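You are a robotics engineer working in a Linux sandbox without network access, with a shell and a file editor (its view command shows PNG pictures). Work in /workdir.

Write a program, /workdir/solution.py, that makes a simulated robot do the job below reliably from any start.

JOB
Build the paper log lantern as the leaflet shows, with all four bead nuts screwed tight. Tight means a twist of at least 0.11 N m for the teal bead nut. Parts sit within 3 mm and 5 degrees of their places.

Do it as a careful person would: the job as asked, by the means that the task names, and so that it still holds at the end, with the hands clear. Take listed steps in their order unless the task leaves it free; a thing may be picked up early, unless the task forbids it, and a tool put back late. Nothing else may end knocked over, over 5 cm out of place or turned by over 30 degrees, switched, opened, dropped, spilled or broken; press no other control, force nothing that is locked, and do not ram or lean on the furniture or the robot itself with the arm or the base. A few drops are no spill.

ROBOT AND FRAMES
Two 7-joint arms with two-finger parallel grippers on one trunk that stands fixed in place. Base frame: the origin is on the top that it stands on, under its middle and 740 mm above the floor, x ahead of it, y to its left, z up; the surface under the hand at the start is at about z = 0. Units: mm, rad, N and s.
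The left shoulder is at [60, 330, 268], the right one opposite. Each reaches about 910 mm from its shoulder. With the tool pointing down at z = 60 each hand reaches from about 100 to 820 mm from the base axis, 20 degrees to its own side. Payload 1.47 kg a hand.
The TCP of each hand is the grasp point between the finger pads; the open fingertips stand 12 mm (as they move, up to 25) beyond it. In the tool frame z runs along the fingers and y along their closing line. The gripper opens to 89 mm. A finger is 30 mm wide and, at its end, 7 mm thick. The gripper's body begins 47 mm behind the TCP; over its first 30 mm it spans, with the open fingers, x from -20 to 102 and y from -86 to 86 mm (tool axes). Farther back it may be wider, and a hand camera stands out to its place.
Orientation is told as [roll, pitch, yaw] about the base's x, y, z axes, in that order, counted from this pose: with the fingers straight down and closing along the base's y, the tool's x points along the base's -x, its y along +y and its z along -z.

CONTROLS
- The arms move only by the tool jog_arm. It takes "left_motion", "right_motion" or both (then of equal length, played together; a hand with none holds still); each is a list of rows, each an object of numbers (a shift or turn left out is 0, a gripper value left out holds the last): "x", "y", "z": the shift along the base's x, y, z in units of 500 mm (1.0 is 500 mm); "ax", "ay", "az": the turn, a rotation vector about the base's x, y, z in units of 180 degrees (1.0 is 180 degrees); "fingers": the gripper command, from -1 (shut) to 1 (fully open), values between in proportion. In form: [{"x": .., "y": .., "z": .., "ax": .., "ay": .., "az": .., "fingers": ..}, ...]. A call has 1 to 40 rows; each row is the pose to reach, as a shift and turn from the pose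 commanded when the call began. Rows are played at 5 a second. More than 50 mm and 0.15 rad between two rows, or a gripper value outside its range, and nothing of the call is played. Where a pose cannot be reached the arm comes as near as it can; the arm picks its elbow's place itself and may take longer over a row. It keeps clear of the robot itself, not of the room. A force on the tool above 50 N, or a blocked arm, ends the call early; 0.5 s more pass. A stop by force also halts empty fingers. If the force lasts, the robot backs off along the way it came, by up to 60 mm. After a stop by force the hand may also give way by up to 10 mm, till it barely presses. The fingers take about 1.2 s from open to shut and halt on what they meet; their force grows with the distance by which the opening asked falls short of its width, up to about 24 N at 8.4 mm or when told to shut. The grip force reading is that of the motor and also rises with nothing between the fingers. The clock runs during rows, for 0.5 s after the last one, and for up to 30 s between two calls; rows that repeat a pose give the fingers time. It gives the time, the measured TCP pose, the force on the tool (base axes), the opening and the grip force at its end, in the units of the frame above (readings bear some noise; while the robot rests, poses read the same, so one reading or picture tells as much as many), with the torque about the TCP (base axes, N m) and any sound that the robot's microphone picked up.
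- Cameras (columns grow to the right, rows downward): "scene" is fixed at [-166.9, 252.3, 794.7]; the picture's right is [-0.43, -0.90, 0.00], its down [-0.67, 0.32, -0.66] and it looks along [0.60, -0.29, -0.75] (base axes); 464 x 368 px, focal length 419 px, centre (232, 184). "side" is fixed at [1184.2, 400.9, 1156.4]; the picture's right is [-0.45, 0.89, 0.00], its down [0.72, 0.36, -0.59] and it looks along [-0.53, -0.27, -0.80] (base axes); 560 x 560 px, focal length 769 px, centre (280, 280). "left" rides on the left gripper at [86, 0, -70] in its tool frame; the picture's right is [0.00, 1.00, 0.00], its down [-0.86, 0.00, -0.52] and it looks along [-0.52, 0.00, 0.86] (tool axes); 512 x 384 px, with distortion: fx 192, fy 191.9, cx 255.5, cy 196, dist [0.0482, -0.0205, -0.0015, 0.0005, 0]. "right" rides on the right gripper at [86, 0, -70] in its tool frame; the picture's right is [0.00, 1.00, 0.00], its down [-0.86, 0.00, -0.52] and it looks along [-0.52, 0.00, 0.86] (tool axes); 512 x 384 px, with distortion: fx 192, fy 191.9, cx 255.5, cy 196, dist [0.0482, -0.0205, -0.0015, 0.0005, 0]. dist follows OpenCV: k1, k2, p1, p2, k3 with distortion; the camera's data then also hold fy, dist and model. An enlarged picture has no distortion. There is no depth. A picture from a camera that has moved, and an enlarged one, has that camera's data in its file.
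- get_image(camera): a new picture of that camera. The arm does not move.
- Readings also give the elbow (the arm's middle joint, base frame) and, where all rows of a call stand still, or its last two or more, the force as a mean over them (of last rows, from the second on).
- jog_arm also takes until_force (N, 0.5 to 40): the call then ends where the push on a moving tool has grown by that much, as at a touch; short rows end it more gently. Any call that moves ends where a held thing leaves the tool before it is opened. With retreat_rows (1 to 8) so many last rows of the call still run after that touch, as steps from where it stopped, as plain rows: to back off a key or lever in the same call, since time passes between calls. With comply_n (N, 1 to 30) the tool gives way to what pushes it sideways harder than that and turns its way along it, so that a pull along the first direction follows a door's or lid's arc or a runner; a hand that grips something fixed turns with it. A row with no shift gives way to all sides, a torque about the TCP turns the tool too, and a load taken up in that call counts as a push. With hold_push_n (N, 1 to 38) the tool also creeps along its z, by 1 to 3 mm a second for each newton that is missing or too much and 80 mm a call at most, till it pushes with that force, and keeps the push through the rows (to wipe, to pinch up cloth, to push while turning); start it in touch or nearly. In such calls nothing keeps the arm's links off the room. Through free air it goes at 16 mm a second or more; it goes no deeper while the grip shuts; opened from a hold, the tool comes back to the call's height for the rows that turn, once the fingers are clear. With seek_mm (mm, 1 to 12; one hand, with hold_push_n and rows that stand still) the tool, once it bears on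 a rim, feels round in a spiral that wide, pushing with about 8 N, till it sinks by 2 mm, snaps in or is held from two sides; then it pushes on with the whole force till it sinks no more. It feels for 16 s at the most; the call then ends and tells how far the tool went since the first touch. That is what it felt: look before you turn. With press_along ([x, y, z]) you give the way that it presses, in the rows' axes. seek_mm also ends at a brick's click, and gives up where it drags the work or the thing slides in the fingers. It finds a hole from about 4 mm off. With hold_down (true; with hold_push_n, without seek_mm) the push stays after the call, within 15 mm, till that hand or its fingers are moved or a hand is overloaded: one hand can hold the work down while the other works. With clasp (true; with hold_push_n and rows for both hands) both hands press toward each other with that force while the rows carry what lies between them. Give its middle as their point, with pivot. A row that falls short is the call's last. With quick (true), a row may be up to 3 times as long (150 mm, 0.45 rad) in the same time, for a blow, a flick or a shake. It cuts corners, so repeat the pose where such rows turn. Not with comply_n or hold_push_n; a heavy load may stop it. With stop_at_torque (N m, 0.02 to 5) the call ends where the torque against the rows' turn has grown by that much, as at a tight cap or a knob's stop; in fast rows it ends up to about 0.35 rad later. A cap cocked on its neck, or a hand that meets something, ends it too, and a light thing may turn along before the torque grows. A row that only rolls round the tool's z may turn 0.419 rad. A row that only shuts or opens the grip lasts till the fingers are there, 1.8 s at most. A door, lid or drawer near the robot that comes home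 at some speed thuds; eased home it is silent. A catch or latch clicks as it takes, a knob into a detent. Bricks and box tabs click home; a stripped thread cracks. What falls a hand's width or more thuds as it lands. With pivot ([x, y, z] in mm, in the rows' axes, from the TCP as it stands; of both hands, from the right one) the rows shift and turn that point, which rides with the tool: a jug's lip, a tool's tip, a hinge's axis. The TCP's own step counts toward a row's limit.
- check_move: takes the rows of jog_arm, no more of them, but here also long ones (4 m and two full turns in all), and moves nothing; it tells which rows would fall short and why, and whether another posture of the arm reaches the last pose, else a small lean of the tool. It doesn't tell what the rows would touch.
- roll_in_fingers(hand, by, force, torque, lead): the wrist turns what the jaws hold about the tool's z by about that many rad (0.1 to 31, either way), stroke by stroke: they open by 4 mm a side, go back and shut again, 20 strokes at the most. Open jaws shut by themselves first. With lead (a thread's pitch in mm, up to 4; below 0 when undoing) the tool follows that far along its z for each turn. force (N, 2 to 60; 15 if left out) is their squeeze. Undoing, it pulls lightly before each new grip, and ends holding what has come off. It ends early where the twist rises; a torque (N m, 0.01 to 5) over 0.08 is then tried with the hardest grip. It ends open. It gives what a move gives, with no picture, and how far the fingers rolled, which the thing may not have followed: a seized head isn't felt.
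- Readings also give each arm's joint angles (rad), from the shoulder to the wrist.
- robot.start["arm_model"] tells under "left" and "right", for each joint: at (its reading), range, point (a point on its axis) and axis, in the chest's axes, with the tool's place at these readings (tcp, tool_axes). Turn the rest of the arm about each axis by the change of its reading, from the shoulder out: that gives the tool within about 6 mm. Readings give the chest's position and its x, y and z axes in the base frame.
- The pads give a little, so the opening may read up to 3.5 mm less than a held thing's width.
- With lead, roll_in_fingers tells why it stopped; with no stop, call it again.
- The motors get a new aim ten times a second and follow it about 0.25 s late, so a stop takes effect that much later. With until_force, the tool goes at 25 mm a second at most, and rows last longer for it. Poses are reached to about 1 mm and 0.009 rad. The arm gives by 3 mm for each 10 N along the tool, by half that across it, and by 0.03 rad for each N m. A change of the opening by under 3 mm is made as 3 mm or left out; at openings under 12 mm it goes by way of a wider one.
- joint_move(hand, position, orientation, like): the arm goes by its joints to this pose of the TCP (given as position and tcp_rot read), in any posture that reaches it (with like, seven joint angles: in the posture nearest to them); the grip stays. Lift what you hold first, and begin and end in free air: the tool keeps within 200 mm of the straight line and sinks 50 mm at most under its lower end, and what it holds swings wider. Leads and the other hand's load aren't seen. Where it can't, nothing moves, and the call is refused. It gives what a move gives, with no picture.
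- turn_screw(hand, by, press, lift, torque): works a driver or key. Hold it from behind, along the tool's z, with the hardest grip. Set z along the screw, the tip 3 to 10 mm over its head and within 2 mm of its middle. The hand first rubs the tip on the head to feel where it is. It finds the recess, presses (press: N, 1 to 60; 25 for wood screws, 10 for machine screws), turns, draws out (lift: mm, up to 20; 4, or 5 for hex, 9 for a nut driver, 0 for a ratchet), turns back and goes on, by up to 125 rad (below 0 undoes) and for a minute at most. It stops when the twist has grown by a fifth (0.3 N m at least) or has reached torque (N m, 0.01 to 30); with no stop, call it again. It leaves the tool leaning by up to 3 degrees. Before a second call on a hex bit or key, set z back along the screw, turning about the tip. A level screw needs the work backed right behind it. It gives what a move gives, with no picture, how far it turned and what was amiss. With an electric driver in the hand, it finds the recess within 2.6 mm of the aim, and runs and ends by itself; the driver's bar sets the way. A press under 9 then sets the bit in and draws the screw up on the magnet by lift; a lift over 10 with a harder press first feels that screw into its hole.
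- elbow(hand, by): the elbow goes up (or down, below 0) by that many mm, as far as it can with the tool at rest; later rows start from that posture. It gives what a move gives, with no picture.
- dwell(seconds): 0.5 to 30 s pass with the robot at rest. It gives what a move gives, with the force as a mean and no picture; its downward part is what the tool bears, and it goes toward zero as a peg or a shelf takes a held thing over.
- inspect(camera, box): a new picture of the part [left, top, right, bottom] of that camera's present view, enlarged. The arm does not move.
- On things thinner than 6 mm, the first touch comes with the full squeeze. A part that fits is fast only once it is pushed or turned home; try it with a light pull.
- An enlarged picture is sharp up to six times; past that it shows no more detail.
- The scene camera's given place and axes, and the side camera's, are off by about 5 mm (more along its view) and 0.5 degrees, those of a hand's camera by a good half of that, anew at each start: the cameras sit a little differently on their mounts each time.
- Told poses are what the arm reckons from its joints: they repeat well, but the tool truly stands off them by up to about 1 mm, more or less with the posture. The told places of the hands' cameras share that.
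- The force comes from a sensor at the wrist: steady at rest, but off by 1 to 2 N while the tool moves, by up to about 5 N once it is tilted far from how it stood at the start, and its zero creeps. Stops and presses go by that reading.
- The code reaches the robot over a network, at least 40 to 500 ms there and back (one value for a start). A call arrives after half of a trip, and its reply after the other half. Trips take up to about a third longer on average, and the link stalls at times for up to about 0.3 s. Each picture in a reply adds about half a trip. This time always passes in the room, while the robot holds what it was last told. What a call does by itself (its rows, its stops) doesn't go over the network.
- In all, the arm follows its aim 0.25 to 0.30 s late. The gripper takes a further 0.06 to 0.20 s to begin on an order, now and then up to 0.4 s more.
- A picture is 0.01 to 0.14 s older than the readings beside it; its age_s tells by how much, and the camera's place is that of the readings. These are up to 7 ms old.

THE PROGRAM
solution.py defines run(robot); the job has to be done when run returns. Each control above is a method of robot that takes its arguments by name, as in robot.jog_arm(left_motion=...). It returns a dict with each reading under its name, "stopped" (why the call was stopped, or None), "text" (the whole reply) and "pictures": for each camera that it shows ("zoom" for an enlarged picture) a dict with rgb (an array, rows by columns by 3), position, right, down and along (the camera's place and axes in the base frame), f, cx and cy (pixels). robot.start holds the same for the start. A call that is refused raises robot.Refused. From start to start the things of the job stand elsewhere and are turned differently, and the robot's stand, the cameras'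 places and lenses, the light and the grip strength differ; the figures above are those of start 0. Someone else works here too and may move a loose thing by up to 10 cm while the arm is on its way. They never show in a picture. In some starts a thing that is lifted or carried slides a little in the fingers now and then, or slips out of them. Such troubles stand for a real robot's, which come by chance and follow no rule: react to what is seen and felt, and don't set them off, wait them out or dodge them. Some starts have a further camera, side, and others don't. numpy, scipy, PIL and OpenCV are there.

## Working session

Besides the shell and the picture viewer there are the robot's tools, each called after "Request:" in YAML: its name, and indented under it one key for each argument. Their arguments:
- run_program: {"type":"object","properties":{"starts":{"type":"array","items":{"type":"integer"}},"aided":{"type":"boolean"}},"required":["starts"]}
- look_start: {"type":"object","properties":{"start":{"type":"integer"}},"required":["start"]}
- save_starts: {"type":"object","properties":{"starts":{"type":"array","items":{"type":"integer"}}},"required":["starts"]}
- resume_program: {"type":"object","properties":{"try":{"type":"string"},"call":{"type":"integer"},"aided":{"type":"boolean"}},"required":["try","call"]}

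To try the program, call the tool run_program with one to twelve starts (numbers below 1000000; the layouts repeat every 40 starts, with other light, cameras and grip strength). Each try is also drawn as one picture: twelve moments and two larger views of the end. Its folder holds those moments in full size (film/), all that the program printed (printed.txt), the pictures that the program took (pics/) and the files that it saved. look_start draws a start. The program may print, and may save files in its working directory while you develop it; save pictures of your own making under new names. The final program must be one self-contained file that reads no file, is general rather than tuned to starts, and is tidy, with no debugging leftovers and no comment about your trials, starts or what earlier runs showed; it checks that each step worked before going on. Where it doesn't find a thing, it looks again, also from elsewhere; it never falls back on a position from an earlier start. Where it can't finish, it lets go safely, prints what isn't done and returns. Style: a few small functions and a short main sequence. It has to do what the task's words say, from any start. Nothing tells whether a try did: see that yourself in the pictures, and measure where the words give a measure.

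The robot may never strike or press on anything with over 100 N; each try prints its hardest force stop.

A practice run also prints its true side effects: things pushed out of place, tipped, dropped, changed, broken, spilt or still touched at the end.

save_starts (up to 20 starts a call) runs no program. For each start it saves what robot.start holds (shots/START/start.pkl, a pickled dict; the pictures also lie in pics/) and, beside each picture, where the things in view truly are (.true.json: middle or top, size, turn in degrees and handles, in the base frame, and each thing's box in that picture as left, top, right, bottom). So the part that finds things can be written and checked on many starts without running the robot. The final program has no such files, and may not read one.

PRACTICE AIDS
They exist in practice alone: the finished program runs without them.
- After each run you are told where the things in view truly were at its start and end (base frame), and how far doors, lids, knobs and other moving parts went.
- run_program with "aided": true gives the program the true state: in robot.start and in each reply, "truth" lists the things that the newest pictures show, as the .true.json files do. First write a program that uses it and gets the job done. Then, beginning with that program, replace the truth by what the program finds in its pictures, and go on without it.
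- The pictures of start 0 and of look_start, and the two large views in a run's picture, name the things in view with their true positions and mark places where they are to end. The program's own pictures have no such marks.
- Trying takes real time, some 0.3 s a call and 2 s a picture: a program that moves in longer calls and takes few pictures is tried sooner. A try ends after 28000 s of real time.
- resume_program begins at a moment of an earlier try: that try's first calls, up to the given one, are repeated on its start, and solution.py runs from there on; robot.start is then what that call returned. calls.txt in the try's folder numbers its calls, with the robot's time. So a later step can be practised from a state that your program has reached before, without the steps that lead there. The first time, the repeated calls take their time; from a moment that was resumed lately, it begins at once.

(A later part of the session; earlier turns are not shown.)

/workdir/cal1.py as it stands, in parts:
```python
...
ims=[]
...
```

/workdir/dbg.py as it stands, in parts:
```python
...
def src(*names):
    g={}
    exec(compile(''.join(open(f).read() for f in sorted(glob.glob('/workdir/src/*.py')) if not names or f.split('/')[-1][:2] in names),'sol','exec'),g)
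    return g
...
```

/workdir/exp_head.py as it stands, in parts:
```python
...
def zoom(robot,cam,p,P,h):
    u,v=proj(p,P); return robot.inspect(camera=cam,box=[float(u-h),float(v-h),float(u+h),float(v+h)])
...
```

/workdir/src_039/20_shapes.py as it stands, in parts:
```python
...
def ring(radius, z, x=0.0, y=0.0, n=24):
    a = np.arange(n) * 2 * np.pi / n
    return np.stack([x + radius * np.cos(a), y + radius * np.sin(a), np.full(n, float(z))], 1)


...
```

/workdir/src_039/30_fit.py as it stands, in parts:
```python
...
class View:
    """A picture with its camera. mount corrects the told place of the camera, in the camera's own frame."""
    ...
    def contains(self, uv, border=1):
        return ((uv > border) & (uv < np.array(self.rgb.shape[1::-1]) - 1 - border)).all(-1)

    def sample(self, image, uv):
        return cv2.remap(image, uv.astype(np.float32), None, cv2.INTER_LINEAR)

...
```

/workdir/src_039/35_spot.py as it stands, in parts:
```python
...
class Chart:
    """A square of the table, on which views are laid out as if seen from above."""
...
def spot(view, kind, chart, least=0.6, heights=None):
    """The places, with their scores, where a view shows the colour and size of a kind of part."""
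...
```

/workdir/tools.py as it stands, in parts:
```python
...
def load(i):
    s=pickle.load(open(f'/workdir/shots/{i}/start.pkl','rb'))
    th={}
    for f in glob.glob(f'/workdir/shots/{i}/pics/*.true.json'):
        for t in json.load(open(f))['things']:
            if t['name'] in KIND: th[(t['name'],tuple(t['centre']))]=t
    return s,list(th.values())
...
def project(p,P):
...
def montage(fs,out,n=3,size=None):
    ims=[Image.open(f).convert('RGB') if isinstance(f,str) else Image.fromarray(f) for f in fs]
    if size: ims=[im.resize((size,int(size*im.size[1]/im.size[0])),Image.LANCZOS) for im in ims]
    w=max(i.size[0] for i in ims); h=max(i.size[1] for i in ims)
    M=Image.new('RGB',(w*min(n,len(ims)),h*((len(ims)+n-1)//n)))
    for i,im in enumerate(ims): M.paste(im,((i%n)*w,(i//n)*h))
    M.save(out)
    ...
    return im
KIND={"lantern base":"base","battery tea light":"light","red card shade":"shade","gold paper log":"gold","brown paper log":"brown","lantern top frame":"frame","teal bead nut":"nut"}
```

```bash
cd /workdir && cat src/60_plan.py; sed -n 1,74p src/40_chain.py
```

```text
# ---------------------------------------------------------------- what is known, and planning

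GRIPS = {       # width, height of the fingertips and of the touch over the part's foot, room on each side when open
    "light": (38, 6.5, 11, 6), "shade": (54, 28, 45, 7), "gold": (18, 1.5, 8, 5), "brown": (18, 1.5, 8, 5),
    "frame": (11, 40, 52, 8), "nut": (25, 3, 8, 5), "base": (5, 48, 68, 8)}
LOGS = ("gold", "brown")
OBLONG = LOGS + ("frame", "base")
HIGH = 150.0    # how far the hand backs off from a grip before it travels
STRIDE = 120.0  # a load is carried in stages of this length, which keeps it slow
TILTS = (0.0, 0.15, 0.3, 0.45, 0.6, 0.75, 0.9, 1.05)
SKEWS = (0.0, 0.4, -0.4, 0.8, -0.8)


class Part:
    def __init__(self, kind, T, roll=0.0):
        self.kind, self.T, self.roll = kind, T, roll
        self.trust, self.sharpness = 0.0, 0.0       # how sure it is that the part is there, and just where

    @property
    def lie(self):
        return lying(self.kind, self.roll)

    @property
    def clouds(self):
        return [apply(self.T @ self.lie, piece) for piece in SOLIDS[self.kind]]

    @property
    def bulk(self):
        return bulk(self.kind, self.T @ self.lie)

    @property
    def pieces(self):
        """What gives the part's edges in a picture."""
        return [apply(self.lie, piece) for piece in SOLIDS[self.kind] + MARKS[self.kind] * (not self.roll)]


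def open_width(kind, skew=0.0):
    return GRIPS[kind][0] / np.cos(skew) + 30 * abs(np.tan(skew)) + 2 * GRIPS[kind][3]


def part_balls(kind):
    clouds = [np.stack([piece.min(0), piece.max(0)], 1) for piece in SOLIDS[kind]]
    return np.vstack([fill(spans, np.clip(np.ptp(spans, axis=1).min() / 2, 6, 13)) for spans in clouds])


def grasps(kind, tilts, skew=0.0):
    """Poses of the tool, in the part's frame, that grip a part. Fingers that stand askew turn it as they shut."""
    width, floor, touch, _ = GRIPS[kind]
    half, poses = open_width(kind, skew) / 2 + 7, []
    for tilt in tilts:
        for heading in np.arange(24 if tilt else 1 if kind in OBLONG else 12) * np.pi / 12:
            lean = np.array([np.cos(heading), np.sin(heading), 0])
            z = lean * np.sin(tilt) - (0, 0, np.cos(tilt))
            y = np.cross(z, (1, 0, 0) if kind in OBLONG else lean)
            if abs(y[2]) * half > {"frame": 99, "base": 0.2}.get(kind, 0.22 * (open_width(kind) / 2 + 7)):
                continue
            for y in (y / np.linalg.norm(y), -y / np.linalg.norm(y)):
                G = np.eye(4)
                G[:3, :3] = np.c_[np.cross(y, z), y, z]
                height = floor - apply(G, block((-16, 16), (-half, half), [tip_depth(width)]))[:, 2].min()
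                pad = G[:3, 0] * np.clip(-25 * G[2, 0], -8, 8)
                pad += z * (touch - height - pad[2]) / z[2]
                poses.append(flat(0, 0, 0, skew) @ shifted(G, -pad[0], -pad[1], height))
    return np.array(poses)


def righting_grasps(part, skew):
    """Poses of the tool that grip a round part on its side, leaning over its top."""
    middle, poses = (part.lie @ flat(0, 0, min(middle_of(part.kind)[2], GRIPS[part.kind][2])))[:3, 3], []
    for tilt in TILTS[:5]:
        G = flat(0, 0, 0, skew) @ pose(middle, (tilt, 0, 0)) @ flat(0, 0, 0, np.pi / 2) @ DOWN
        beyond = min(13, (middle[2] - 1.5 - 16 * np.sin(tilt)) / np.cos(tilt))
        poses += [backed(G, tip_depth(GRIPS[part.kind][0]) - beyond)] * int(beyond > 3)
    return np.array(poses)


def righted(part, G):
    """The pose in the tool that, set level on the table, turns a toppled part back as far as the hand can lean."""
    lean = np.arctan2(G[1, 2], -G[2, 2])
    back = pose(turn=(-np.clip(part.roll, lean - 1, lean + 1), 0, 0))
    fingers = [apply(G, block(*spans)) for spans in finger_boxes(open_width(part.kind))]
    low = apply(back, np.vstack(part.pieces + fingers))[:, 2].min()
    return inv(shifted(back @ G, 0, -apply(back @ part.lie, middle_of(part.kind)[None])[0, 1], 1 - low))


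def backed(T, distance):
    return T @ pose((0, 0, -distance))


class Bench:
    """The two arms and what is known of the things round them."""

    def __init__(self, robot):
        self.robot, self.readings = robot, dict(robot.start)
        self.arms = [Arm(robot, name, self.readings) for name in ("left", "right")]
        self.cameras = list(robot.start["pictures"])
        self.leaflet, self.base = None, None
        self.room = []      # obstacles that stay
        self.loose = []     # parts on the table
        self.built = []     # parts on the base, in its frame

    def other(self, arm):
        return self.arms[arm is self.arms[0]]

    def trusted(self):
        return [part for part in self.loose if part.trust > 0.6]

    def placed(self, step):
        return Part(step.kind, self.base.T @ step.T)

    def lantern(self):
        return [self.base] + [self.placed(step) for step in self.built] if self.base else []

    def parts(self, but=None):
        return [part for part in self.loose + self.lantern() if part is not but]

    def obstacles(self, but=None):
        return self.room + [obstacle for part in self.parts(but) for obstacle in part.bulk]

    def gaps(self, arm, q, hand, obstacles, other=None):
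        """For each posture, the gap from the hand to the obstacles; the arm and the robot itself count as nearer."""
        hands, arms = carried(arm.chain.tool(q), hand), arm_balls(arm.chain, q)
        other = self.other(arm).balls(self.other(arm).resting if other is None else other)
        coarse = hands[:, hand[:, 3] > 6]
        return np.min([clearance(hands, obstacles), ball_clearance(coarse, np.vstack([other, arm.column])) - 20,
                       clearance(arms[:, 3:], obstacles) - 10, ball_clearance(arms, other) - 28], 0)

    def choose(self, arm, goals, hand, obstacles, bonus=0.0, rise=HIGH):
        """Of the goals for the tool, the one that is best reached along the tool's z.
        Gives its score, its index and the posture at the start of that way; None if there is none."""
        backs = np.array([0, 0.07, 0.16, 0.3, 0.5, 0.75, 1]) * rise
        ways = np.stack([backed(goals, back) for back in backs], 1)
        low, found = arm.chain.postures(goals, 0.0)
        index = np.flatnonzero(found & (np.abs(low[:, 6]) < 2.85))
        if not len(index):
            return None
        q, found = arm.chain.postures(ways[index].reshape(-1, 4, 4), 0.0)
        gaps = np.where(found, self.gaps(arm, q, hand, obstacles), -99).reshape(len(index), -1).min(1)
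        q = q.reshape(len(index), -1, 7)
        gaps[np.abs(np.diff(q, axis=1)).max((1, 2)) > 0.8] = -99
        for shunned in arm.shunned:
            gaps[np.abs(q[:, -1] - shunned).max(1) < 0.3] = -99
        room = arm.chain.room(low[index])
        scores = np.minimum(gaps, 6) + 0.1 * np.minimum(gaps, 20) + 8 * np.minimum(room, 0.5) - \
            0.2 * np.abs(q[:, -1, 6] - arm.q[6]) + np.broadcast_to(bonus, len(goals))[index]
        best = np.where(gaps > 1, scores, -np.inf).argmax()
        return (scores[best], index[best], q[best, -1]) if gaps[best] > 1 else None

    def plan_grip(self, arm, part, tilts):
        """The best grasp of a part: its score, the tool's pose in the part's frame, the posture to start from and
        the skew of the fingers. A log that is hard to reach may be taken near an end; it or a toppled part, askew."""
        toppled, awkward = part.roll and part.kind not in LOGS, len(tilts) > 1 and part.kind in LOGS
        for skew in SKEWS[:5 if awkward else 3 if toppled else 1]:
            poses = righting_grasps(part, skew) if toppled else grasps(part.kind, tilts, skew)
            leans, obstacles = np.arccos(-poses[:, 2, 2].clip(-1, 1)), self.obstacles(part)
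            costs = (-leans if toppled else leans) + 10 * poses[:, 2, 1] ** 2 + 2 * abs(skew)
            if awkward:
                poses = np.vstack([flat(x, 0) @ poses for x in (0, -45, 45)])
                costs = np.r_[costs, costs + 0.25, costs + 0.25]
            if part.kind == "base":
                poses = np.vstack([flat(x, y, 0, np.arctan2(x, -y)) @ poses for x, y in CORNERS])
                costs, obstacles = np.tile(costs, 4), obstacles + part.bulk
            found = self.choose(arm, part.T @ poses, hand_balls(open_width(part.kind, skew)), obstacles, -10 * costs)
            if found:
                return found[0], poses[found[1]], found[2], skew
        return None

    def rest_posture(self, arm):
        """A posture far from the work, to which the arm can swing clear of the room."""
        headings, work = np.arange(-2.0, 0.7, 0.1), (self.leaflet @ flat(0, -250))[:3, 3]
        q = np.array([arm.chain.raised(heading, 0.0, reach) for heading in headings for reach in (260, 320, 380)])
        balls = np.concatenate([arm_balls(arm.chain, q)[:, 3:], carried(arm.chain.tool(q), HAND_BALLS)], 1)
        room, now = clearance(balls, self.room), np.abs(headings - arm.q[0]).argmin()
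        way = [room.reshape(-1, 3).max(1)[min(k, now):max(k, now) + 1].min() for k in range(len(headings))]
        busy = post(self.other(arm).chain.shoulder + (0, 0, 150), work + (0, 0, 400), 100)
        away = np.linalg.norm(arm.chain.tool(q)[:, :2, 3] - work[:2], axis=1)
        room = 3 * room + 12 * np.minimum(room, 15) + 5 * np.repeat(way, 3)
        return q[(room + ball_clearance(balls, busy) + 0.5 * away).argmax()]

    def rest(self, arm):
        if not arm.rests:
            self.travel(arm, arm.resting)

    def route(self, arm, q):
        """A clear way to a posture, over higher postures if need be. After a failure other ways come first."""
        hand, obstacles, chain = hand_balls(arm.opening), self.obstacles(), arm.chain
        if arm.held:
            hand = np.vstack([hand, carried(arm.held.T, part_balls(arm.held.kind))])

        def gap(*route):
            way = np.vstack([np.linspace(a, b, 16) for a, b in zip(route, route[1:])])
            return self.gaps(arm, way, hand, obstacles, self.other(arm).q).min()

        routes = [[q]]
        for first, last in zip(*[[chain.lifted(end)] + [chain.raised(end[0], end[6], reach) for reach in (380, 260)]
                                 for end in (arm.q, q)]):
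            routes += [[first, q], [last, q], [first, last, q], [first, np.r_[last[:6], first[6]], last, q]]
        enough, skipped = min(12, gap(arm.q, arm.q) - 2, gap(q, q) - 2), 3 * len(arm.shunned) % len(routes)
        route = max(routes[skipped:] + routes[:skipped], key=lambda route: min(enough, gap(arm.q, *route)))
        if gap(arm.q, *route) < min(-4, gap(arm.q, arm.q) - 2):
            raise NoWay("there is no clear way for the arm")
        return route

    def travel(self, arm, q):
        try:
            for goal in self.route(arm, q):
                length = np.linalg.norm(difference(arm.tool, arm.chain.tool(goal[None])[0])[0])
                stages = max(abs(goal[0] - arm.q[0]) / 1.1, length / STRIDE if arm.held else 0)
                for between in np.linspace(arm.q, goal, int(stages) + 2)[1:]:
                    arm.swing_to(between)
        except NoWay:
            arm.shunned.append(q)
            raise


# ---------------------------------------------------------------- the arm's kinematics

class Chain:
    """Forward and inverse kinematics of one arm, for many postures at a time."""

    def __init__(self, model, chest):
        self.limits = np.array(model["range"])
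        self.points, self.axes = np.array(model["point"]) + chest, np.array(model["axis"])
        self.axes /= np.linalg.norm(self.axes, axis=1, keepdims=True)
        tool = np.eye(4)
        tool[:3] = np.c_[Rotation.from_matrix(np.transpose(model["tool_axes"])).as_matrix(), model["tcp"] + chest]
        upright = self.links(-np.array([model["at"]]))[0]
        self.points = apply(upright, self.points[:, None])[:, 0]
        self.axes = np.einsum("jab,jb->ja", upright[:, :3, :3], self.axes)
        self.home = upright[6] @ tool
        self.shoulder = self.points[0]
        self.signs = np.sign(self.axes.sum(1))

    def links(self, q):
        """How each link is displaced from the upright arm: N x 7 poses."""
        turns = Rotation.from_rotvec((q[..., None] * self.axes).reshape(-1, 3)).as_matrix().reshape(-1, 7, 3, 3)
        T = np.tile(np.eye(4), (len(q), 7, 1, 1))
        T[..., :3, :3], T[..., :3, 3] = turns, self.points - (turns @ self.points[..., None])[..., 0]
        for j in range(1, 7):
            T[:, j] = T[:, j - 1] @ T[:, j]
        return T

    def tool(self, q):
        return self.links(q)[:, 6] @ self.home

    def solve(self, goals, q, rounds=25):
        """The postures nearest to q that reach the goals, and which of them do."""
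        for _ in range(rounds):
            links = self.links(q)
            tool = links[:, 6] @ self.home
            turn = Rotation.from_matrix(goals[:, :3, :3] @ tool[:, :3, :3].transpose(0, 2, 1)).as_rotvec()
            error = np.c_[(goals[:, :3, 3] - tool[:, :3, 3]) / 300, turn]
            axes = np.einsum("njab,jb->nja", links[..., :3, :3], self.axes)
            arms = (tool[:, None, :3, 3] - apply(links, self.points[:, None])[:, :, 0]) / 300
            J = np.concatenate([np.cross(axes, arms), axes], 2)
            step = (J @ np.linalg.solve(J.transpose(0, 2, 1) @ J + 2e-3 * np.eye(6), error[..., None]))[..., 0]
            q = q + step / np.maximum(1, np.abs(step).max(1, keepdims=True) / 0.4)
        return q, np.linalg.norm(error, axis=1) < 2e-3

    def postures(self, goals, swing):
        """Elbow-up postures for the goals, with the elbow swung sideways by swing, and which of them exist."""
        wrist = goals[:, :3, 3] - 247 * goals[:, :3, 2] - self.shoulder
        heading, reach = np.arctan2(wrist[:, 1], wrist[:, 0]), np.hypot(wrist[:, 0], wrist[:, 1]) - 76
        span = np.clip(np.hypot(reach, wrist[:, 2]), 140, 635)
        upper = np.arctan2(reach, wrist[:, 2]) - np.arccos((span ** 2 - 34600) / (595 * span)) - 0.18
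        bend = 3.54 - np.arccos((211900 - span ** 2) / 209100)
        lean = np.arctan2(goals[:, 0, 2] * np.cos(heading) + goals[:, 1, 2] * np.sin(heading), -goals[:, 2, 2])
        spin = np.arctan2(goals[:, 1, 0], goals[:, 0, 0]) - heading
        q = np.stack([heading + swing, upper, -swing + 0 * upper, bend, 0 * upper,
                      np.pi - upper - bend - lean, -spin], 1) * self.signs
        q, found = self.solve(goals, q)
        q[:, ::2] = (q[:, ::2] + np.pi) % (2 * np.pi) - np.pi
        return q, found & (self.room(q) > 0.08)

    def raised(self, first, last, reach):
        """The posture with these first and last joints that holds the tool high and upright, reach mm out."""
        q = self.postures((flat(self.shoulder[0] + reach, self.shoulder[1], 420) @ DOWN)[None], 0.0)[0][0]
        return np.r_[first, q[1:6], last]

    def lifted(self, q):
        """The posture that holds the tool higher than q does, and turned the same."""
        q = self.solve(shifted(self.tool(q[None]), z=150), q[None])[0][0]
        return np.clip(np.r_[q[:3], max(q[3], 0.7), q[4:]], self.limits[:, 0] + 0.1, self.limits[:, 1] - 0.1)

    def room(self, q):
        """How far the joints are from their ends, the stretched elbow counting as one."""
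        return np.minimum(np.minimum(q - self.limits[:, 0], self.limits[:, 1] - q).min(1), q[:, 3] - 0.6)
```

```bash
cd /workdir && head -50 sim.py; cat t39.py | head -30; nproc
```

```text
from tools import *; from dbg import *
import time,sys
g=src(); L=pickle.load(open('leaf.pkl','rb'))
log=[]
g.update(LOG_=lambda *a: log.append(a) if a[0] in('FETCH','TROUBLE') else None, TRACE=lambda *a:None, SHOW=lambda *a:None, OFFSET=np.zeros(2))
g.update(glance=lambda b,a,p:p, measure=lambda *a:None, measure_base=lambda *a:True, measure_held=lambda *a:None, calibrate=lambda *a:None,
  grips=lambda *a:True, tighten=lambda *a:True, along_grain=lambda v,T:T, close_view=lambda *a:None, locate=lambda v,p,r=0:(p.T,1.), survey=lambda b:None, print=lambda *a:None)
globals().update({k:v for k,v in g.items() if k not in('print','__builtins__')})
class Fake:
    class Refused(Exception): pass
    def __init__(s,start): s.start=start; s.calls=0; s.worst=(99,); s.r={}
    def put(s,arm,q,check=True):
        T=arm.chain.tool(q[None])[0]; n=arm.name
        return {n+'_joint angles':q,n+'_position':T[:3,3],n+'_tcp_rot':Rotation.from_matrix((T@DOWN)[:3,:3]).as_euler('xyz'),'stopped':None,'text':'',n+'_moment':np.zeros(3)}
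    def joint_move(s,hand,like,**k):
        s.calls+=1; return s.put(s.b.arms[hand=='right'],np.array(like))
    def jog_arm(s,left_motion=None,right_motion=None,**k):
        s.calls+=1
        arm=s.b.arms[left_motion is None]; rows=left_motion or right_motion; q=arm.q[None]; T0=arm.tool; out={}
        for r in rows[::4]+rows[-1:]:
            T=pose(T0[:3,3]+500*np.array([r[c] for c in 'xyz']),np.pi*np.array([r['a'+c] for c in 'xyz'])); T[:3,:3]=T[:3,:3]@T0[:3,:3]
            q2,ok=arm.chain.solve(T[None],q,12)
            if not ok[0] or arm.chain.room(q2)[0]<-0.05: log.append(('IKFAIL',arm.name,T[:3,3].round(),q2.round(1))); break
            q=q2
        if 'fingers' in rows[0]: out[arm.name+'_grip_width']=max((rows[0]['fingers']+1)*44.35,0)
        out.update(s.put(arm,q[0]))
        if 'stop_at_torque' in k: out['stopped']='torque'
        return out
def simulate(i,jitter=0):
    s,th=load(i); f=Fake(s); b=f.b=Bench(f); b.leaflet=L[i]; log.clear(); rng=np.random.default_rng(i+jitter)
    for t in th:
        p=Part(KIND[t['name']],flat(*t['centre'][:2],0,np.radians(t['yaw']))); b.loose.append(p); p.trust=1
    furnish(b)
    for a in b.arms: b.readings.update(f.put(a,a.q)); a.aim=a.tool
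    miss=missing(b); n=len(th)
    steps=[x for k,x in enumerate(STEPS)]
    g["missing"]=lambda b:[]; g["sighting"]=lambda b,a,st,*r: None if r[0]>0.5 else b.base.T@st.T
    old=[p for p in b.loose if p.kind=='base'][0].T
    attempt(b,withdraw); ok=attempt(b,prepare)
    for st in STEPS:
        if not ok: break
        if not any(p.kind==st.kind for p in b.loose): b.built.append(st); continue
        ok=attempt(b,add_part,st)
    return b,ok,old,miss
if __name__=='__main__':
  for i in eval(sys.argv[1]):
    t0=time.time(); b,ok,old,miss=simulate(i)
    seq=''.join((a[2][0].upper() if a[4]>1 else a[2][0]) for a in log if a[0]=='FETCH')
    print(i,'OK' if ok else 'FAIL at %d'%len(b.built),seq,'base',old[:2,3].round(),b.base and apart(old,b.base.T)>5 and b.base.T[:2,3].round(),miss,b.robot.calls,round(time.time()-t0),sorted({str(a[1:]) for a in log if a[0]!='FETCH'})[:4],flush=True)
from sim import *
s,th=load(33); f=Fake(s); b=f.b=Bench(f); b.leaflet=L[33]; furnish(b)
b.base=Part('base',flat(451,522,0,np.radians(157))); b.built=STEPS[:14]
for a in b.arms: b.readings.update(f.put(a,a.resting)); a.aim=a.tool
print((inv(b.leaflet)@flat(480,340))[:2,3], np.degrees(yaw_of(b.leaflet)))
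for yaw in (165,185,210,270):
    p=Part('nut',flat(480,340,0,np.radians(yaw)),1.57); b.loose=[p]
    P=righting_grasps(p); goals=p.T@P
    for arm in b.arms:
        low,found=arm.chain.postures(goals,0.)
        out=[]
        for g_,l,fo in zip(goals,low,found):
            ways=np.array([backed(g_,k) for k in (0,10,24,45,75,112,150)]); q,ff=arm.chain.postures(ways,0.)
            hands=carried(arm.chain.tool(q),hand_balls(open_width('nut'))); arms=arm_balls(arm.chain,q)
            out.append((bool(fo),round(l[6],1),ff.all(),clearance(hands,b.obstacles(p)).min().round(),clearance(arms[:,3:],b.obstacles(p)).min().round(), b.gaps(arm,q,hand_balls(open_width('nut')),b.obstacles(p)).min().round()))
        print(yaw,arm.name,[tuple(float(x) for x in o) for o in out])
2
```

```bash
cd /workdir && cat dbg.py | head -30; cat > t40.py <<'E'
from tools import *; from dbg import *
g=src(); globals().update({k:v for k,v in g.items() if k not in('print','__builtins__')})
rows=[];ims=[]
for d in sorted(glob.glob('shots/*'),key=lambda s:int(s[6:])):
    i=int(d[6:]); s,th=load(i)
    t=[t for t in th if KIND[t['name']]=='light']
    if not t: continue
    c=np.array(t[0]['centre'],float)
    for cam,p in s['pictures'].items():
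        js=json.load(open(f'{d}/pics/000_{cam}.true.json'))['things']
        if not any(x['name']=='battery tea light' for x in js): continue
        v=View(p); uv=v.project(c[None])[0]
        if not v.contains(uv,15): continue
        ch=Chart(c[:2],210,3)
        sc=max([sc for T,sc in spot(v,'light',ch,0.2) if np.hypot(*(T[:2,3]-c[:2]))<20]+[0])
        r=v.sample(v.rgb,v.project(ring(40,0,*c[:2]))[None])[0]
        rows.append((i,cam,round(float(sc),2),int(np.median(r.max(1)))))
        if sc<0.62:
            u,w=uv.round().astype(int); im=cv2.resize(np.pad(p['rgb'],((40,40),(40,40),(0,0)))[w+10:w+70,u+10:u+70],(150,150),interpolation=cv2.INTER_CUBIC).copy()
            cv2.putText(im,f'{i}{cam[:2]} {sc:.2f} {rows[-1][3]}',(2,12),0,.45,(255,0,0)); ims.append(im)
a=np.array([(r[2],r[3]) for r in rows]); print(len(rows),len(ims))
for lo,hi in((0,150),(150,180),(180,200),(200,215),(215,230),(230,245),(245,256)):
    m=(a[:,1]>=lo)&(a[:,1]<hi); print(lo,hi,m.sum(),(a[m,0]>0.62).sum())
montage(ims,'m.png',10)
E
python t40.py
```

```text
import glob,sys
def src(*names):
    g={}
    exec(compile(''.join(open(f).read() for f in sorted(glob.glob('/workdir/src/*.py')) if not names or f.split('/')[-1][:2] in names),'sol','exec'),g)
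    return g
def draw(g,view,pieces,T,others=(),k=2,im=None):
    import cv2,numpy as np
    if im is None: im=cv2.resize(view.rgb,None,fx=k,fy=k,interpolation=cv2.INTER_CUBIC)
    pts,nr,uv,sc,st=g['edge_profiles'](view,pieces,T,others,1.)
    for u in uv: cv2.circle(im,tuple(int(v) for v in ((u+.5)*k-.5).round()),1,(255,0,255),-1)
    return im
309 19
0 150 157 142
150 180 121 119
180 200 22 21
200 215 8 7
215 230 1 0
230 245 0 0
245 256 0 0
```

View /workdir/m.png

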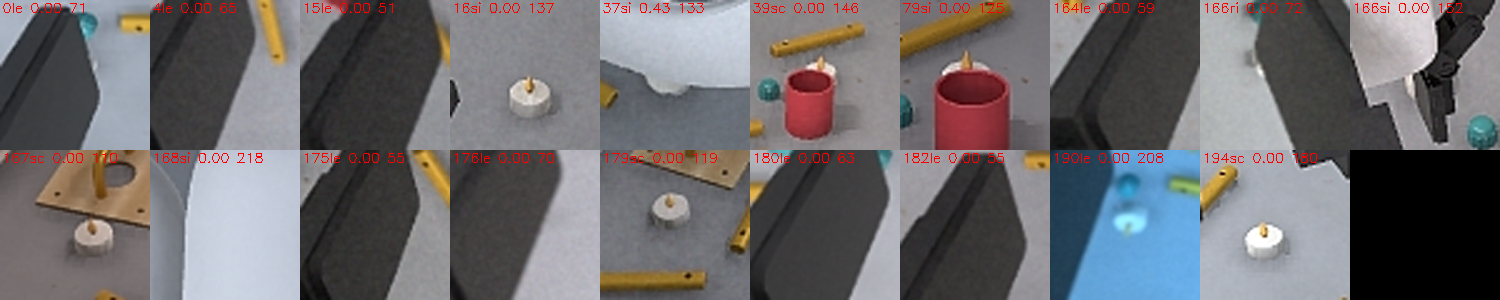

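```bash
cd /workdir && python -c "
from tools import *
montage(sorted(glob.glob('shots/190/pics/*.png')),'m.png',2,600)
import glob
out=[]
for f in sorted(glob.glob('shots/*/pics/*.png')):
    im=np.array(Image.open(f).convert('RGB')).reshape(-1,3)[::7]; l=np.log(im+8.); c=np.c_[l[:,0]-l[:,1],l[:,1]-l[:,2]]
    m=l.max(1)>4.1
    out.append((round(float((np.abs(c[m]).max(1)<.14).mean()),2),np.median(c[m],0).round(2).tolist(),f[6:]))
for o in sorted(out)[:14]: print(o)
"
```

```text
(0.0, [-0.47, -0.23], '190/pics/000_left.png')
(0.71, [-0.01, -0.11], '13/pics/000_right.png')
(0.83, [0.01, -0.01], '173/pics/000_right.png')
(0.83, [0.02, -0.01], '162/pics/000_left.png')
(0.83, [0.03, 0.02], '196/pics/000_right.png')
(0.84, [-0.03, -0.02], '38/pics/000_left.png')
(0.84, [0.01, -0.01], '179/pics/000_right.png')
(0.84, [0.02, -0.0], '1/pics/000_left.png')
(0.84, [0.02, 0.01], '27/pics/000_right.png')
(0.84, [0.03, 0.0], '187/pics/000_right.png')
(0.85, [-0.02, -0.03], '161/pics/000_right.png')
(0.85, [0.0, 0.0], '198/pics/000_left.png')
(0.85, [0.01, -0.02], '79/pics/000_right.png')
(0.85, [0.02, -0.01], '18/pics/000_right.png')
```

View /workdir/m.png

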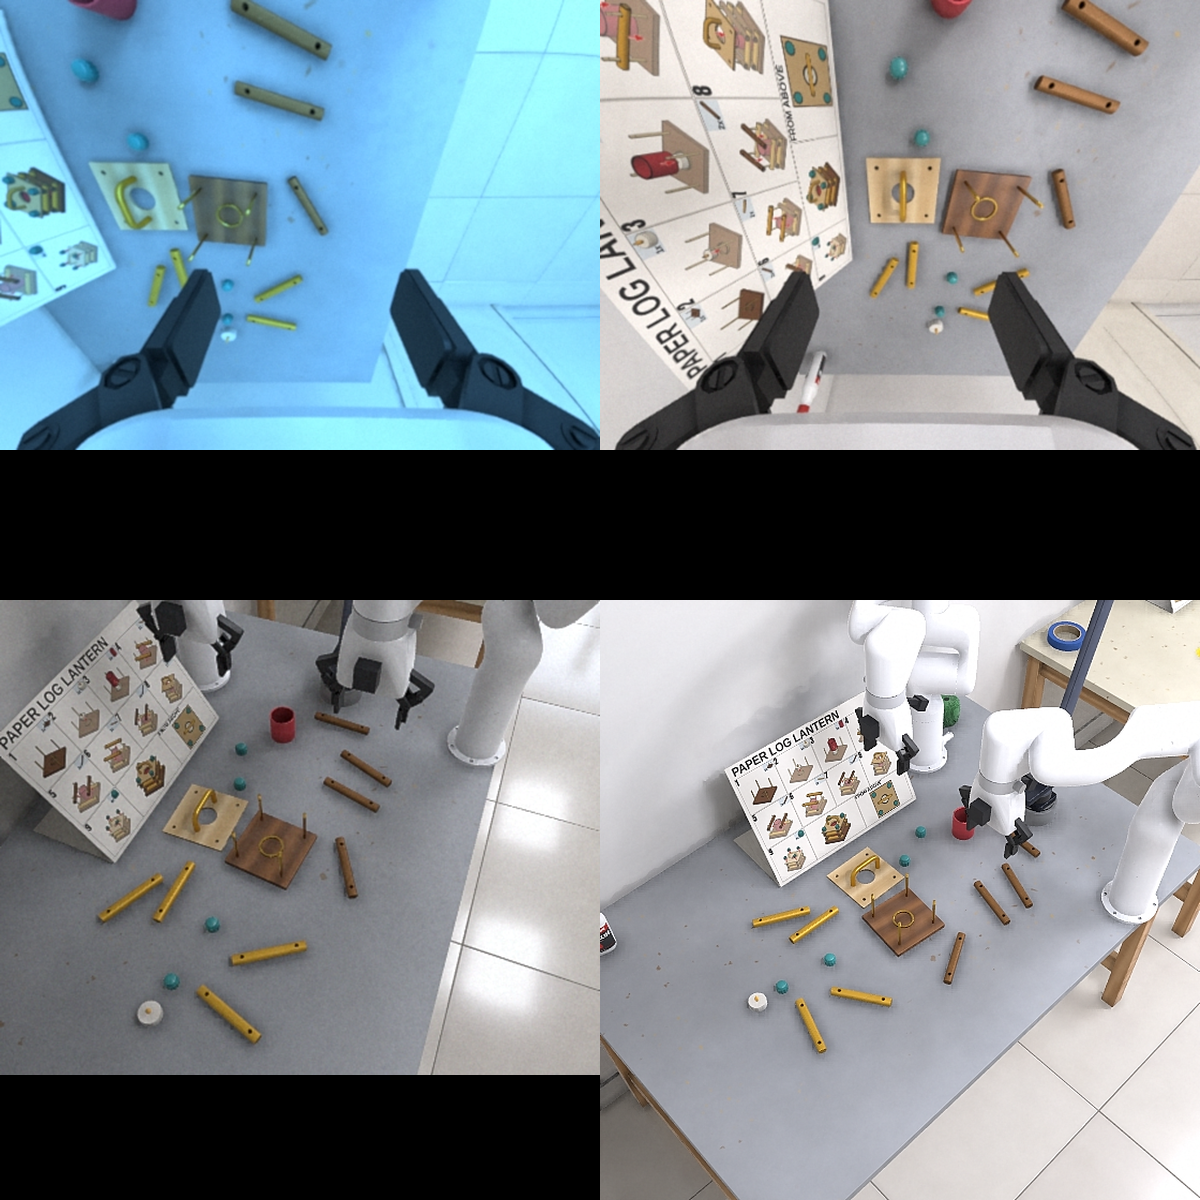

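Request:
save_starts:
  starts: [2000,2001,2002,2003,2004,2005,2006,2007,2008,2009,2010,2011,2012,2013,2014,2015,2016,2017,2018,2019]

```text
shots/2000: start.pkl, pics/000_scene.true.json, pics/000_right.true.json, pics/000_left.true.json, pics/000_side.true.json
shots/2001: start.pkl, pics/000_scene.true.json, pics/000_right.true.json, pics/000_left.true.json, pics/000_side.true.json
shots/2002: start.pkl, pics/000_scene.true.json, pics/000_right.true.json, pics/000_left.true.json, pics/000_side.true.json
shots/2003: start.pkl, pics/000_scene.true.json, pics/000_right.true.json, pics/000_left.true.json, pics/000_side.true.json
shots/2004: start.pkl, pics/000_scene.true.json, pics/000_right.true.json, pics/000_left.true.json, pics/000_side.true.json
shots/2005: start.pkl, pics/000_scene.true.json, pics/000_right.true.json, pics/000_left.true.json, pics/000_side.true.json
shots/2006: start.pkl, pics/000_scene.true.json, pics/000_right.true.json, pics/000_left.true.json, pics/000_side.true.json
shots/2007: start.pkl, pics/000_scene.true.json, pics/000_right.true.json, pics/000_left.true.json, pics/000_side.true.json
shots/2008: start.pkl, pics/000_scene.true.json, pics/000_right.true.json, pics/000_left.true.json, pics/000_side.true.json
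shots/2009: start.pkl, pics/000_scene.true.json, pics/000_right.true.json, pics/000_left.true.json, pics/000_side.true.json
shots/2010: start.pkl, pics/000_scene.true.json, pics/000_right.true.json, pics/000_left.true.json, pics/000_side.true.json
shots/2011: start.pkl, pics/000_scene.true.json, pics/000_right.true.json, pics/000_left.true.json, pics/000_side.true.json
shots/2012: start.pkl, pics/000_scene.true.json, pics/000_right.true.json, pics/000_left.true.json, pics/000_side.true.json
shots/2013: start.pkl, pics/000_scene.true.json, pics/000_right.true.json, pics/000_left.true.json, pics/000_side.true.json
shots/2014: start.pkl, pics/000_scene.true.json, pics/000_right.true.json, pics/000_left.true.json, pics/000_side.true.json
shots/2015: start.pkl, pics/000_scene.true.json, pics/000_right.true.json, pics/000_left.true.json, pics/000_side.true.json
shots/2016: start.pkl, pics/000_scene.true.json, pics/000_right.true.json, pics/000_left.true.json, pics/000_side.true.json
shots/2017: start.pkl, pics/000_scene.true.json, pics/000_right.true.json, pics/000_left.true.json, pics/000_side.true.json
shots/2018: start.pkl, pics/000_scene.true.json, pics/000_right.true.json, pics/000_left.true.json, pics/000_side.true.json
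shots/2019: start.pkl, pics/000_scene.true.json, pics/000_right.true.json, pics/000_left.true.json, pics/000_side.true.json
```

Request:
save_starts:
  starts: [2020,2021,2022,2023,2024,2025,2026,2027,2028,2029,2030,2031,2032,2033,2034,2035,2036,2037,2038,2039]

```text
shots/2020: start.pkl, pics/000_scene.true.json, pics/000_right.true.json, pics/000_left.true.json, pics/000_side.true.json
shots/2021: start.pkl, pics/000_scene.true.json, pics/000_right.true.json, pics/000_left.true.json, pics/000_side.true.json
shots/2022: start.pkl, pics/000_scene.true.json, pics/000_right.true.json, pics/000_left.true.json, pics/000_side.true.json
shots/2023: start.pkl, pics/000_scene.true.json, pics/000_right.true.json, pics/000_left.true.json, pics/000_side.true.json
shots/2024: start.pkl, pics/000_scene.true.json, pics/000_right.true.json, pics/000_left.true.json, pics/000_side.true.json
shots/2025: start.pkl, pics/000_scene.true.json, pics/000_right.true.json, pics/000_left.true.json, pics/000_side.true.json
shots/2026: start.pkl, pics/000_scene.true.json, pics/000_right.true.json, pics/000_left.true.json, pics/000_side.true.json
shots/2027: start.pkl, pics/000_scene.true.json, pics/000_right.true.json, pics/000_left.true.json, pics/000_side.true.json
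shots/2028: start.pkl, pics/000_scene.true.json, pics/000_right.true.json, pics/000_left.true.json, pics/000_side.true.json
shots/2029: start.pkl, pics/000_scene.true.json, pics/000_right.true.json, pics/000_left.true.json, pics/000_side.true.json
shots/2030: start.pkl, pics/000_scene.true.json, pics/000_right.true.json, pics/000_left.true.json, pics/000_side.true.json
shots/2031: start.pkl, pics/000_scene.true.json, pics/000_right.true.json, pics/000_left.true.json, pics/000_side.true.json
shots/2032: start.pkl, pics/000_scene.true.json, pics/000_right.true.json, pics/000_left.true.json, pics/000_side.true.json
shots/2033: start.pkl, pics/000_scene.true.json, pics/000_right.true.json, pics/000_left.true.json, pics/000_side.true.json
shots/2034: start.pkl, pics/000_scene.true.json, pics/000_right.true.json, pics/000_left.true.json, pics/000_side.true.json
shots/2035: start.pkl, pics/000_scene.true.json, pics/000_right.true.json, pics/000_left.true.json, pics/000_side.true.json
shots/2036: start.pkl, pics/000_scene.true.json, pics/000_right.true.json, pics/000_left.true.json, pics/000_side.true.json
shots/2037: start.pkl, pics/000_scene.true.json, pics/000_right.true.json, pics/000_left.true.json, pics/000_side.true.json
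shots/2038: start.pkl, pics/000_scene.true.json, pics/000_right.true.json, pics/000_left.true.json, pics/000_side.true.json
shots/2039: start.pkl, pics/000_scene.true.json, pics/000_right.true.json, pics/000_left.true.json, pics/000_side.true.json
```

```bash
cd /workdir; ls shots | wc -l
```

```text
122
```

```bash
cd /workdir && cat > t41.py <<'E'
from tools import *
import re
seen={}
for f in glob.glob('shots/*/pics/000_*.png')+glob.glob('runs/*/pics/000_*.png'):
    k=(int(re.search(r'(?:shots/|start)(\d+)',f).group(1)),f.split('_')[-1][:-4]); seen.setdefault(k,f)
out=[]
for k,f in seen.items():
    I=np.array(Image.open(f).convert('RGB')); im=I.reshape(-1,3)[::7]; l=np.log(im+8.); c=np.c_[l[:,0]-l[:,1],l[:,1]-l[:,2]]
    m=l.max(1)>np.percentile(l.max(1),25); gr=I.mean(2).astype(np.float32)
    d=np.abs(gr-cv2.GaussianBlur(gr,(0,0),1.5))
    out.append(dict(k=k,f=f,cast=np.abs(np.median(c[m],0)).max(),med=np.median(im.max(1)),sat=(im.min(1)>250).mean(),noise=np.median(d)/np.median(gr),sharp=np.percentile(d,99.5)/np.median(gr)))
print(len(out),len({o['k'][0] for o in out}))
ims=[]
for key,sg in(('cast',-1),('med',1),('med',-1),('noise',-1),('sharp',1)):
    o=sorted(out,key=lambda o:sg*o[key]); print(key,[(x['k'],round(float(x[key]),3)) for x in o[:8]],'median',round(float(o[len(o)//2][key]),3))
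    ims+=[cv2.resize(np.array(Image.open(x['f']).convert('RGB')),(380,285),interpolation=cv2.INTER_AREA) for x in o[:4]]
montage(ims,'m.png',4)
E
python t41.py
```

```text
792 198
cast [((190, 'left'), 0.468), ((1023, 'scene'), 0.335), ((162, 'scene'), 0.11), ((13, 'right'), 0.108), ((33, 'right'), 0.078), ((2038, 'right'), 0.074), ((17, 'scene'), 0.069), ((23, 'right'), 0.067)] median 0.034
med [((2009, 'side'), 107.0), ((2027, 'scene'), 113.0), ((2012, 'side'), 120.0), ((192, 'scene'), 121.0), ((2036, 'side'), 122.0), ((41, 'scene'), 124.0), ((1029, 'side'), 124.0), ((71, 'side'), 125.0)] median 173.0
med [((2038, 'side'), 255.0), ((46, 'left'), 254.0), ((190, 'left'), 248.0), ((1030, 'right'), 243.0), ((2033, 'left'), 232.0), ((122, 'scene'), 229.0), ((2022, 'left'), 228.0), ((1003, 'left'), 223.0)] median 173.0
noise [((179, 'scene'), 0.015), ((38, 'left'), 0.014), ((156, 'side'), 0.014), ((79, 'scene'), 0.014), ((2, 'left'), 0.013), ((31, 'side'), 0.013), ((18, 'right'), 0.013), ((2009, 'side'), 0.013)] median 0.006
sharp [((2038, 'side'), 0.005), ((195, 'left'), 0.123), ((1025, 'left'), 0.124), ((2000, 'left'), 0.125), ((12, 'left'), 0.125), ((176, 'left'), 0.125), ((60, 'left'), 0.126), ((29, 'left'), 0.127)] median 0.304
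numpy/_core/fromnumeric.py:3860: RuntimeWarning: Mean of empty slice.
  return _methods._mean(a, axis=axis, dtype=dtype,
numpy/_core/_methods.py:136: RuntimeWarning: invalid value encountered in divide
  ret = um.true_divide(
```

View /workdir/m.png

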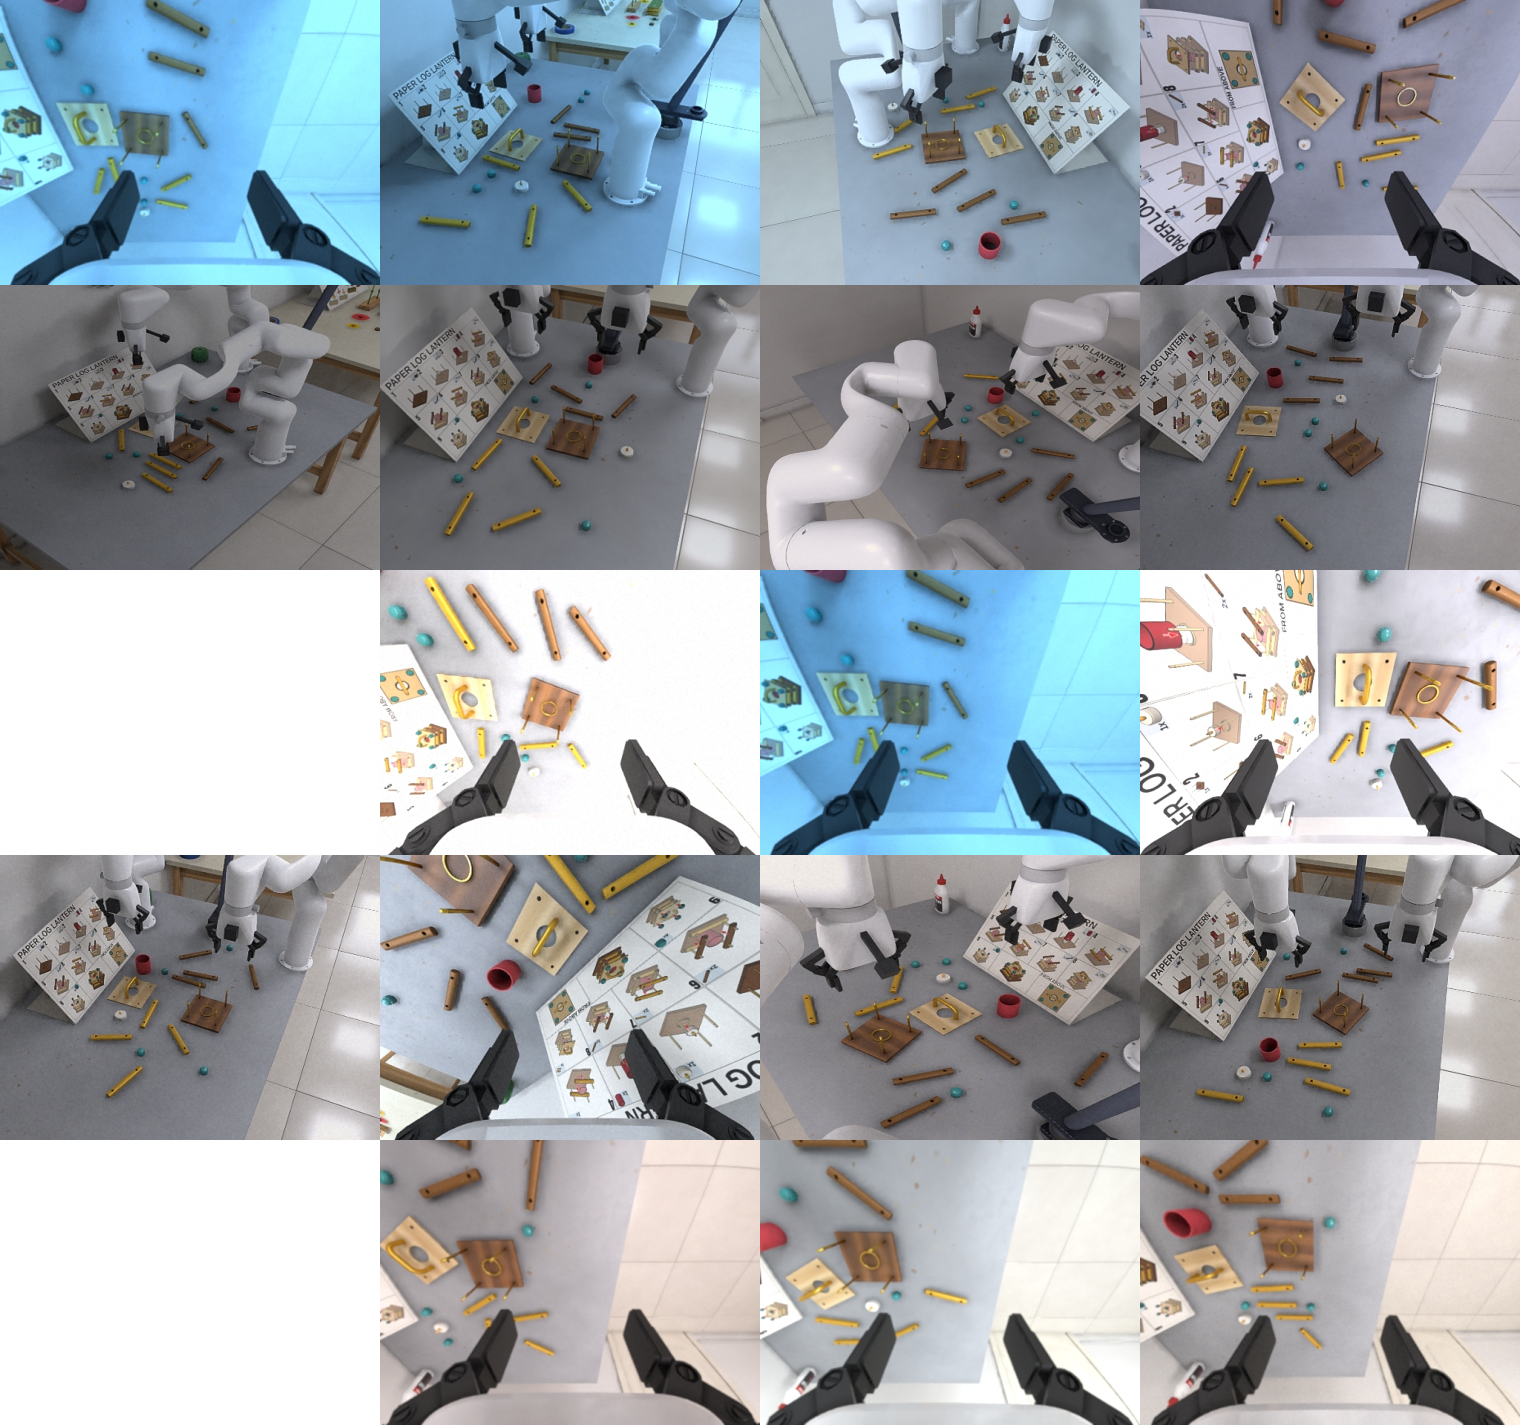

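```bash
cd /workdir && ls -d runs/*_start46 runs/*_start1023 runs/*_start122 runs/*_start1003; python - <<'E'
from tools import *
for d,cam in((glob.glob('runs/*_start46')[0],'left'),(glob.glob('runs/*_start1023')[0],'scene'),('runs/040_start1030','right')):
    fs=sorted(glob.glob(f'{d}/pics/*_{cam}.png'))
    print(d,[(f.split('/')[-1][:4],np.median(np.array(Image.open(f).convert('RGB')).reshape(-1,3),0).astype(int).tolist()) for f in fs[:9]])
d=glob.glob('runs/*_start46')[0]; print(open(d+'/printed.txt').read()[-300:])
im=np.array(Image.open('shots/2038/pics/000_side.png')); print(im.min(),im.max(), open('shots/2038/pics/000_side.json').read()[:400].replace('\n',''))
fs=sorted(glob.glob(f'{d}/pics/*_left.png'))[:3]+sorted(glob.glob('runs/040_start1030/pics/*zoom.png'))[3:6]
montage(fs,'m.png',3,520)
E
```

```text
runs/023_start46
runs/025_start1003
runs/026_start1003
runs/030_start122
runs/040_start1023
runs/023_start46 [('000_', [253, 253, 253]), ('009_', [254, 254, 254]), ('015_', [254, 254, 254]), ('018_', [254, 254, 254]), ('031_', [255, 254, 254]), ('035_', [252, 251, 246]), ('038_', [254, 254, 254]), ('041_', [254, 254, 254]), ('123_', [240, 235, 235])]
runs/040_start1023 [('000_', [100, 143, 179]), ('001_', [100, 143, 179]), ('012_', [119, 169, 209]), ('222_', [101, 145, 181]), ('242_', [119, 170, 210]), ('308_', [119, 170, 211])]
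runs/040_start1030 [('000_', [236, 229, 236]), ('002_', [231, 224, 231]), ('012_', [215, 212, 216]), ('044_', [239, 237, 246]), ('045_', [225, 223, 232]), ('063_', [254, 254, 254]), ('070_', [231, 229, 237]), ('071_', [235, 234, 242]), ('088_', [230, 225, 230])]
trouble: the base is not where it was seen
trouble: the base is not where it was seen
trouble: the base is not where it was seen
trouble: the bead nut is gone from its place
trouble: the bead nut is gone from its place
trouble: the base is not where it was seen
not done: bead nut, bead nut

244 255 {"position": [304.7, -1230.5, 1029.9], "right": [0.9998, 0.0214, 0.0], "down": [0.0153, -0.7158, -0.6981], "along": [-0.0149, 0.6979, -0.716], "f": 769.3, "cx": 280.0, "cy": 280.0, "age_s": 0.042}
```

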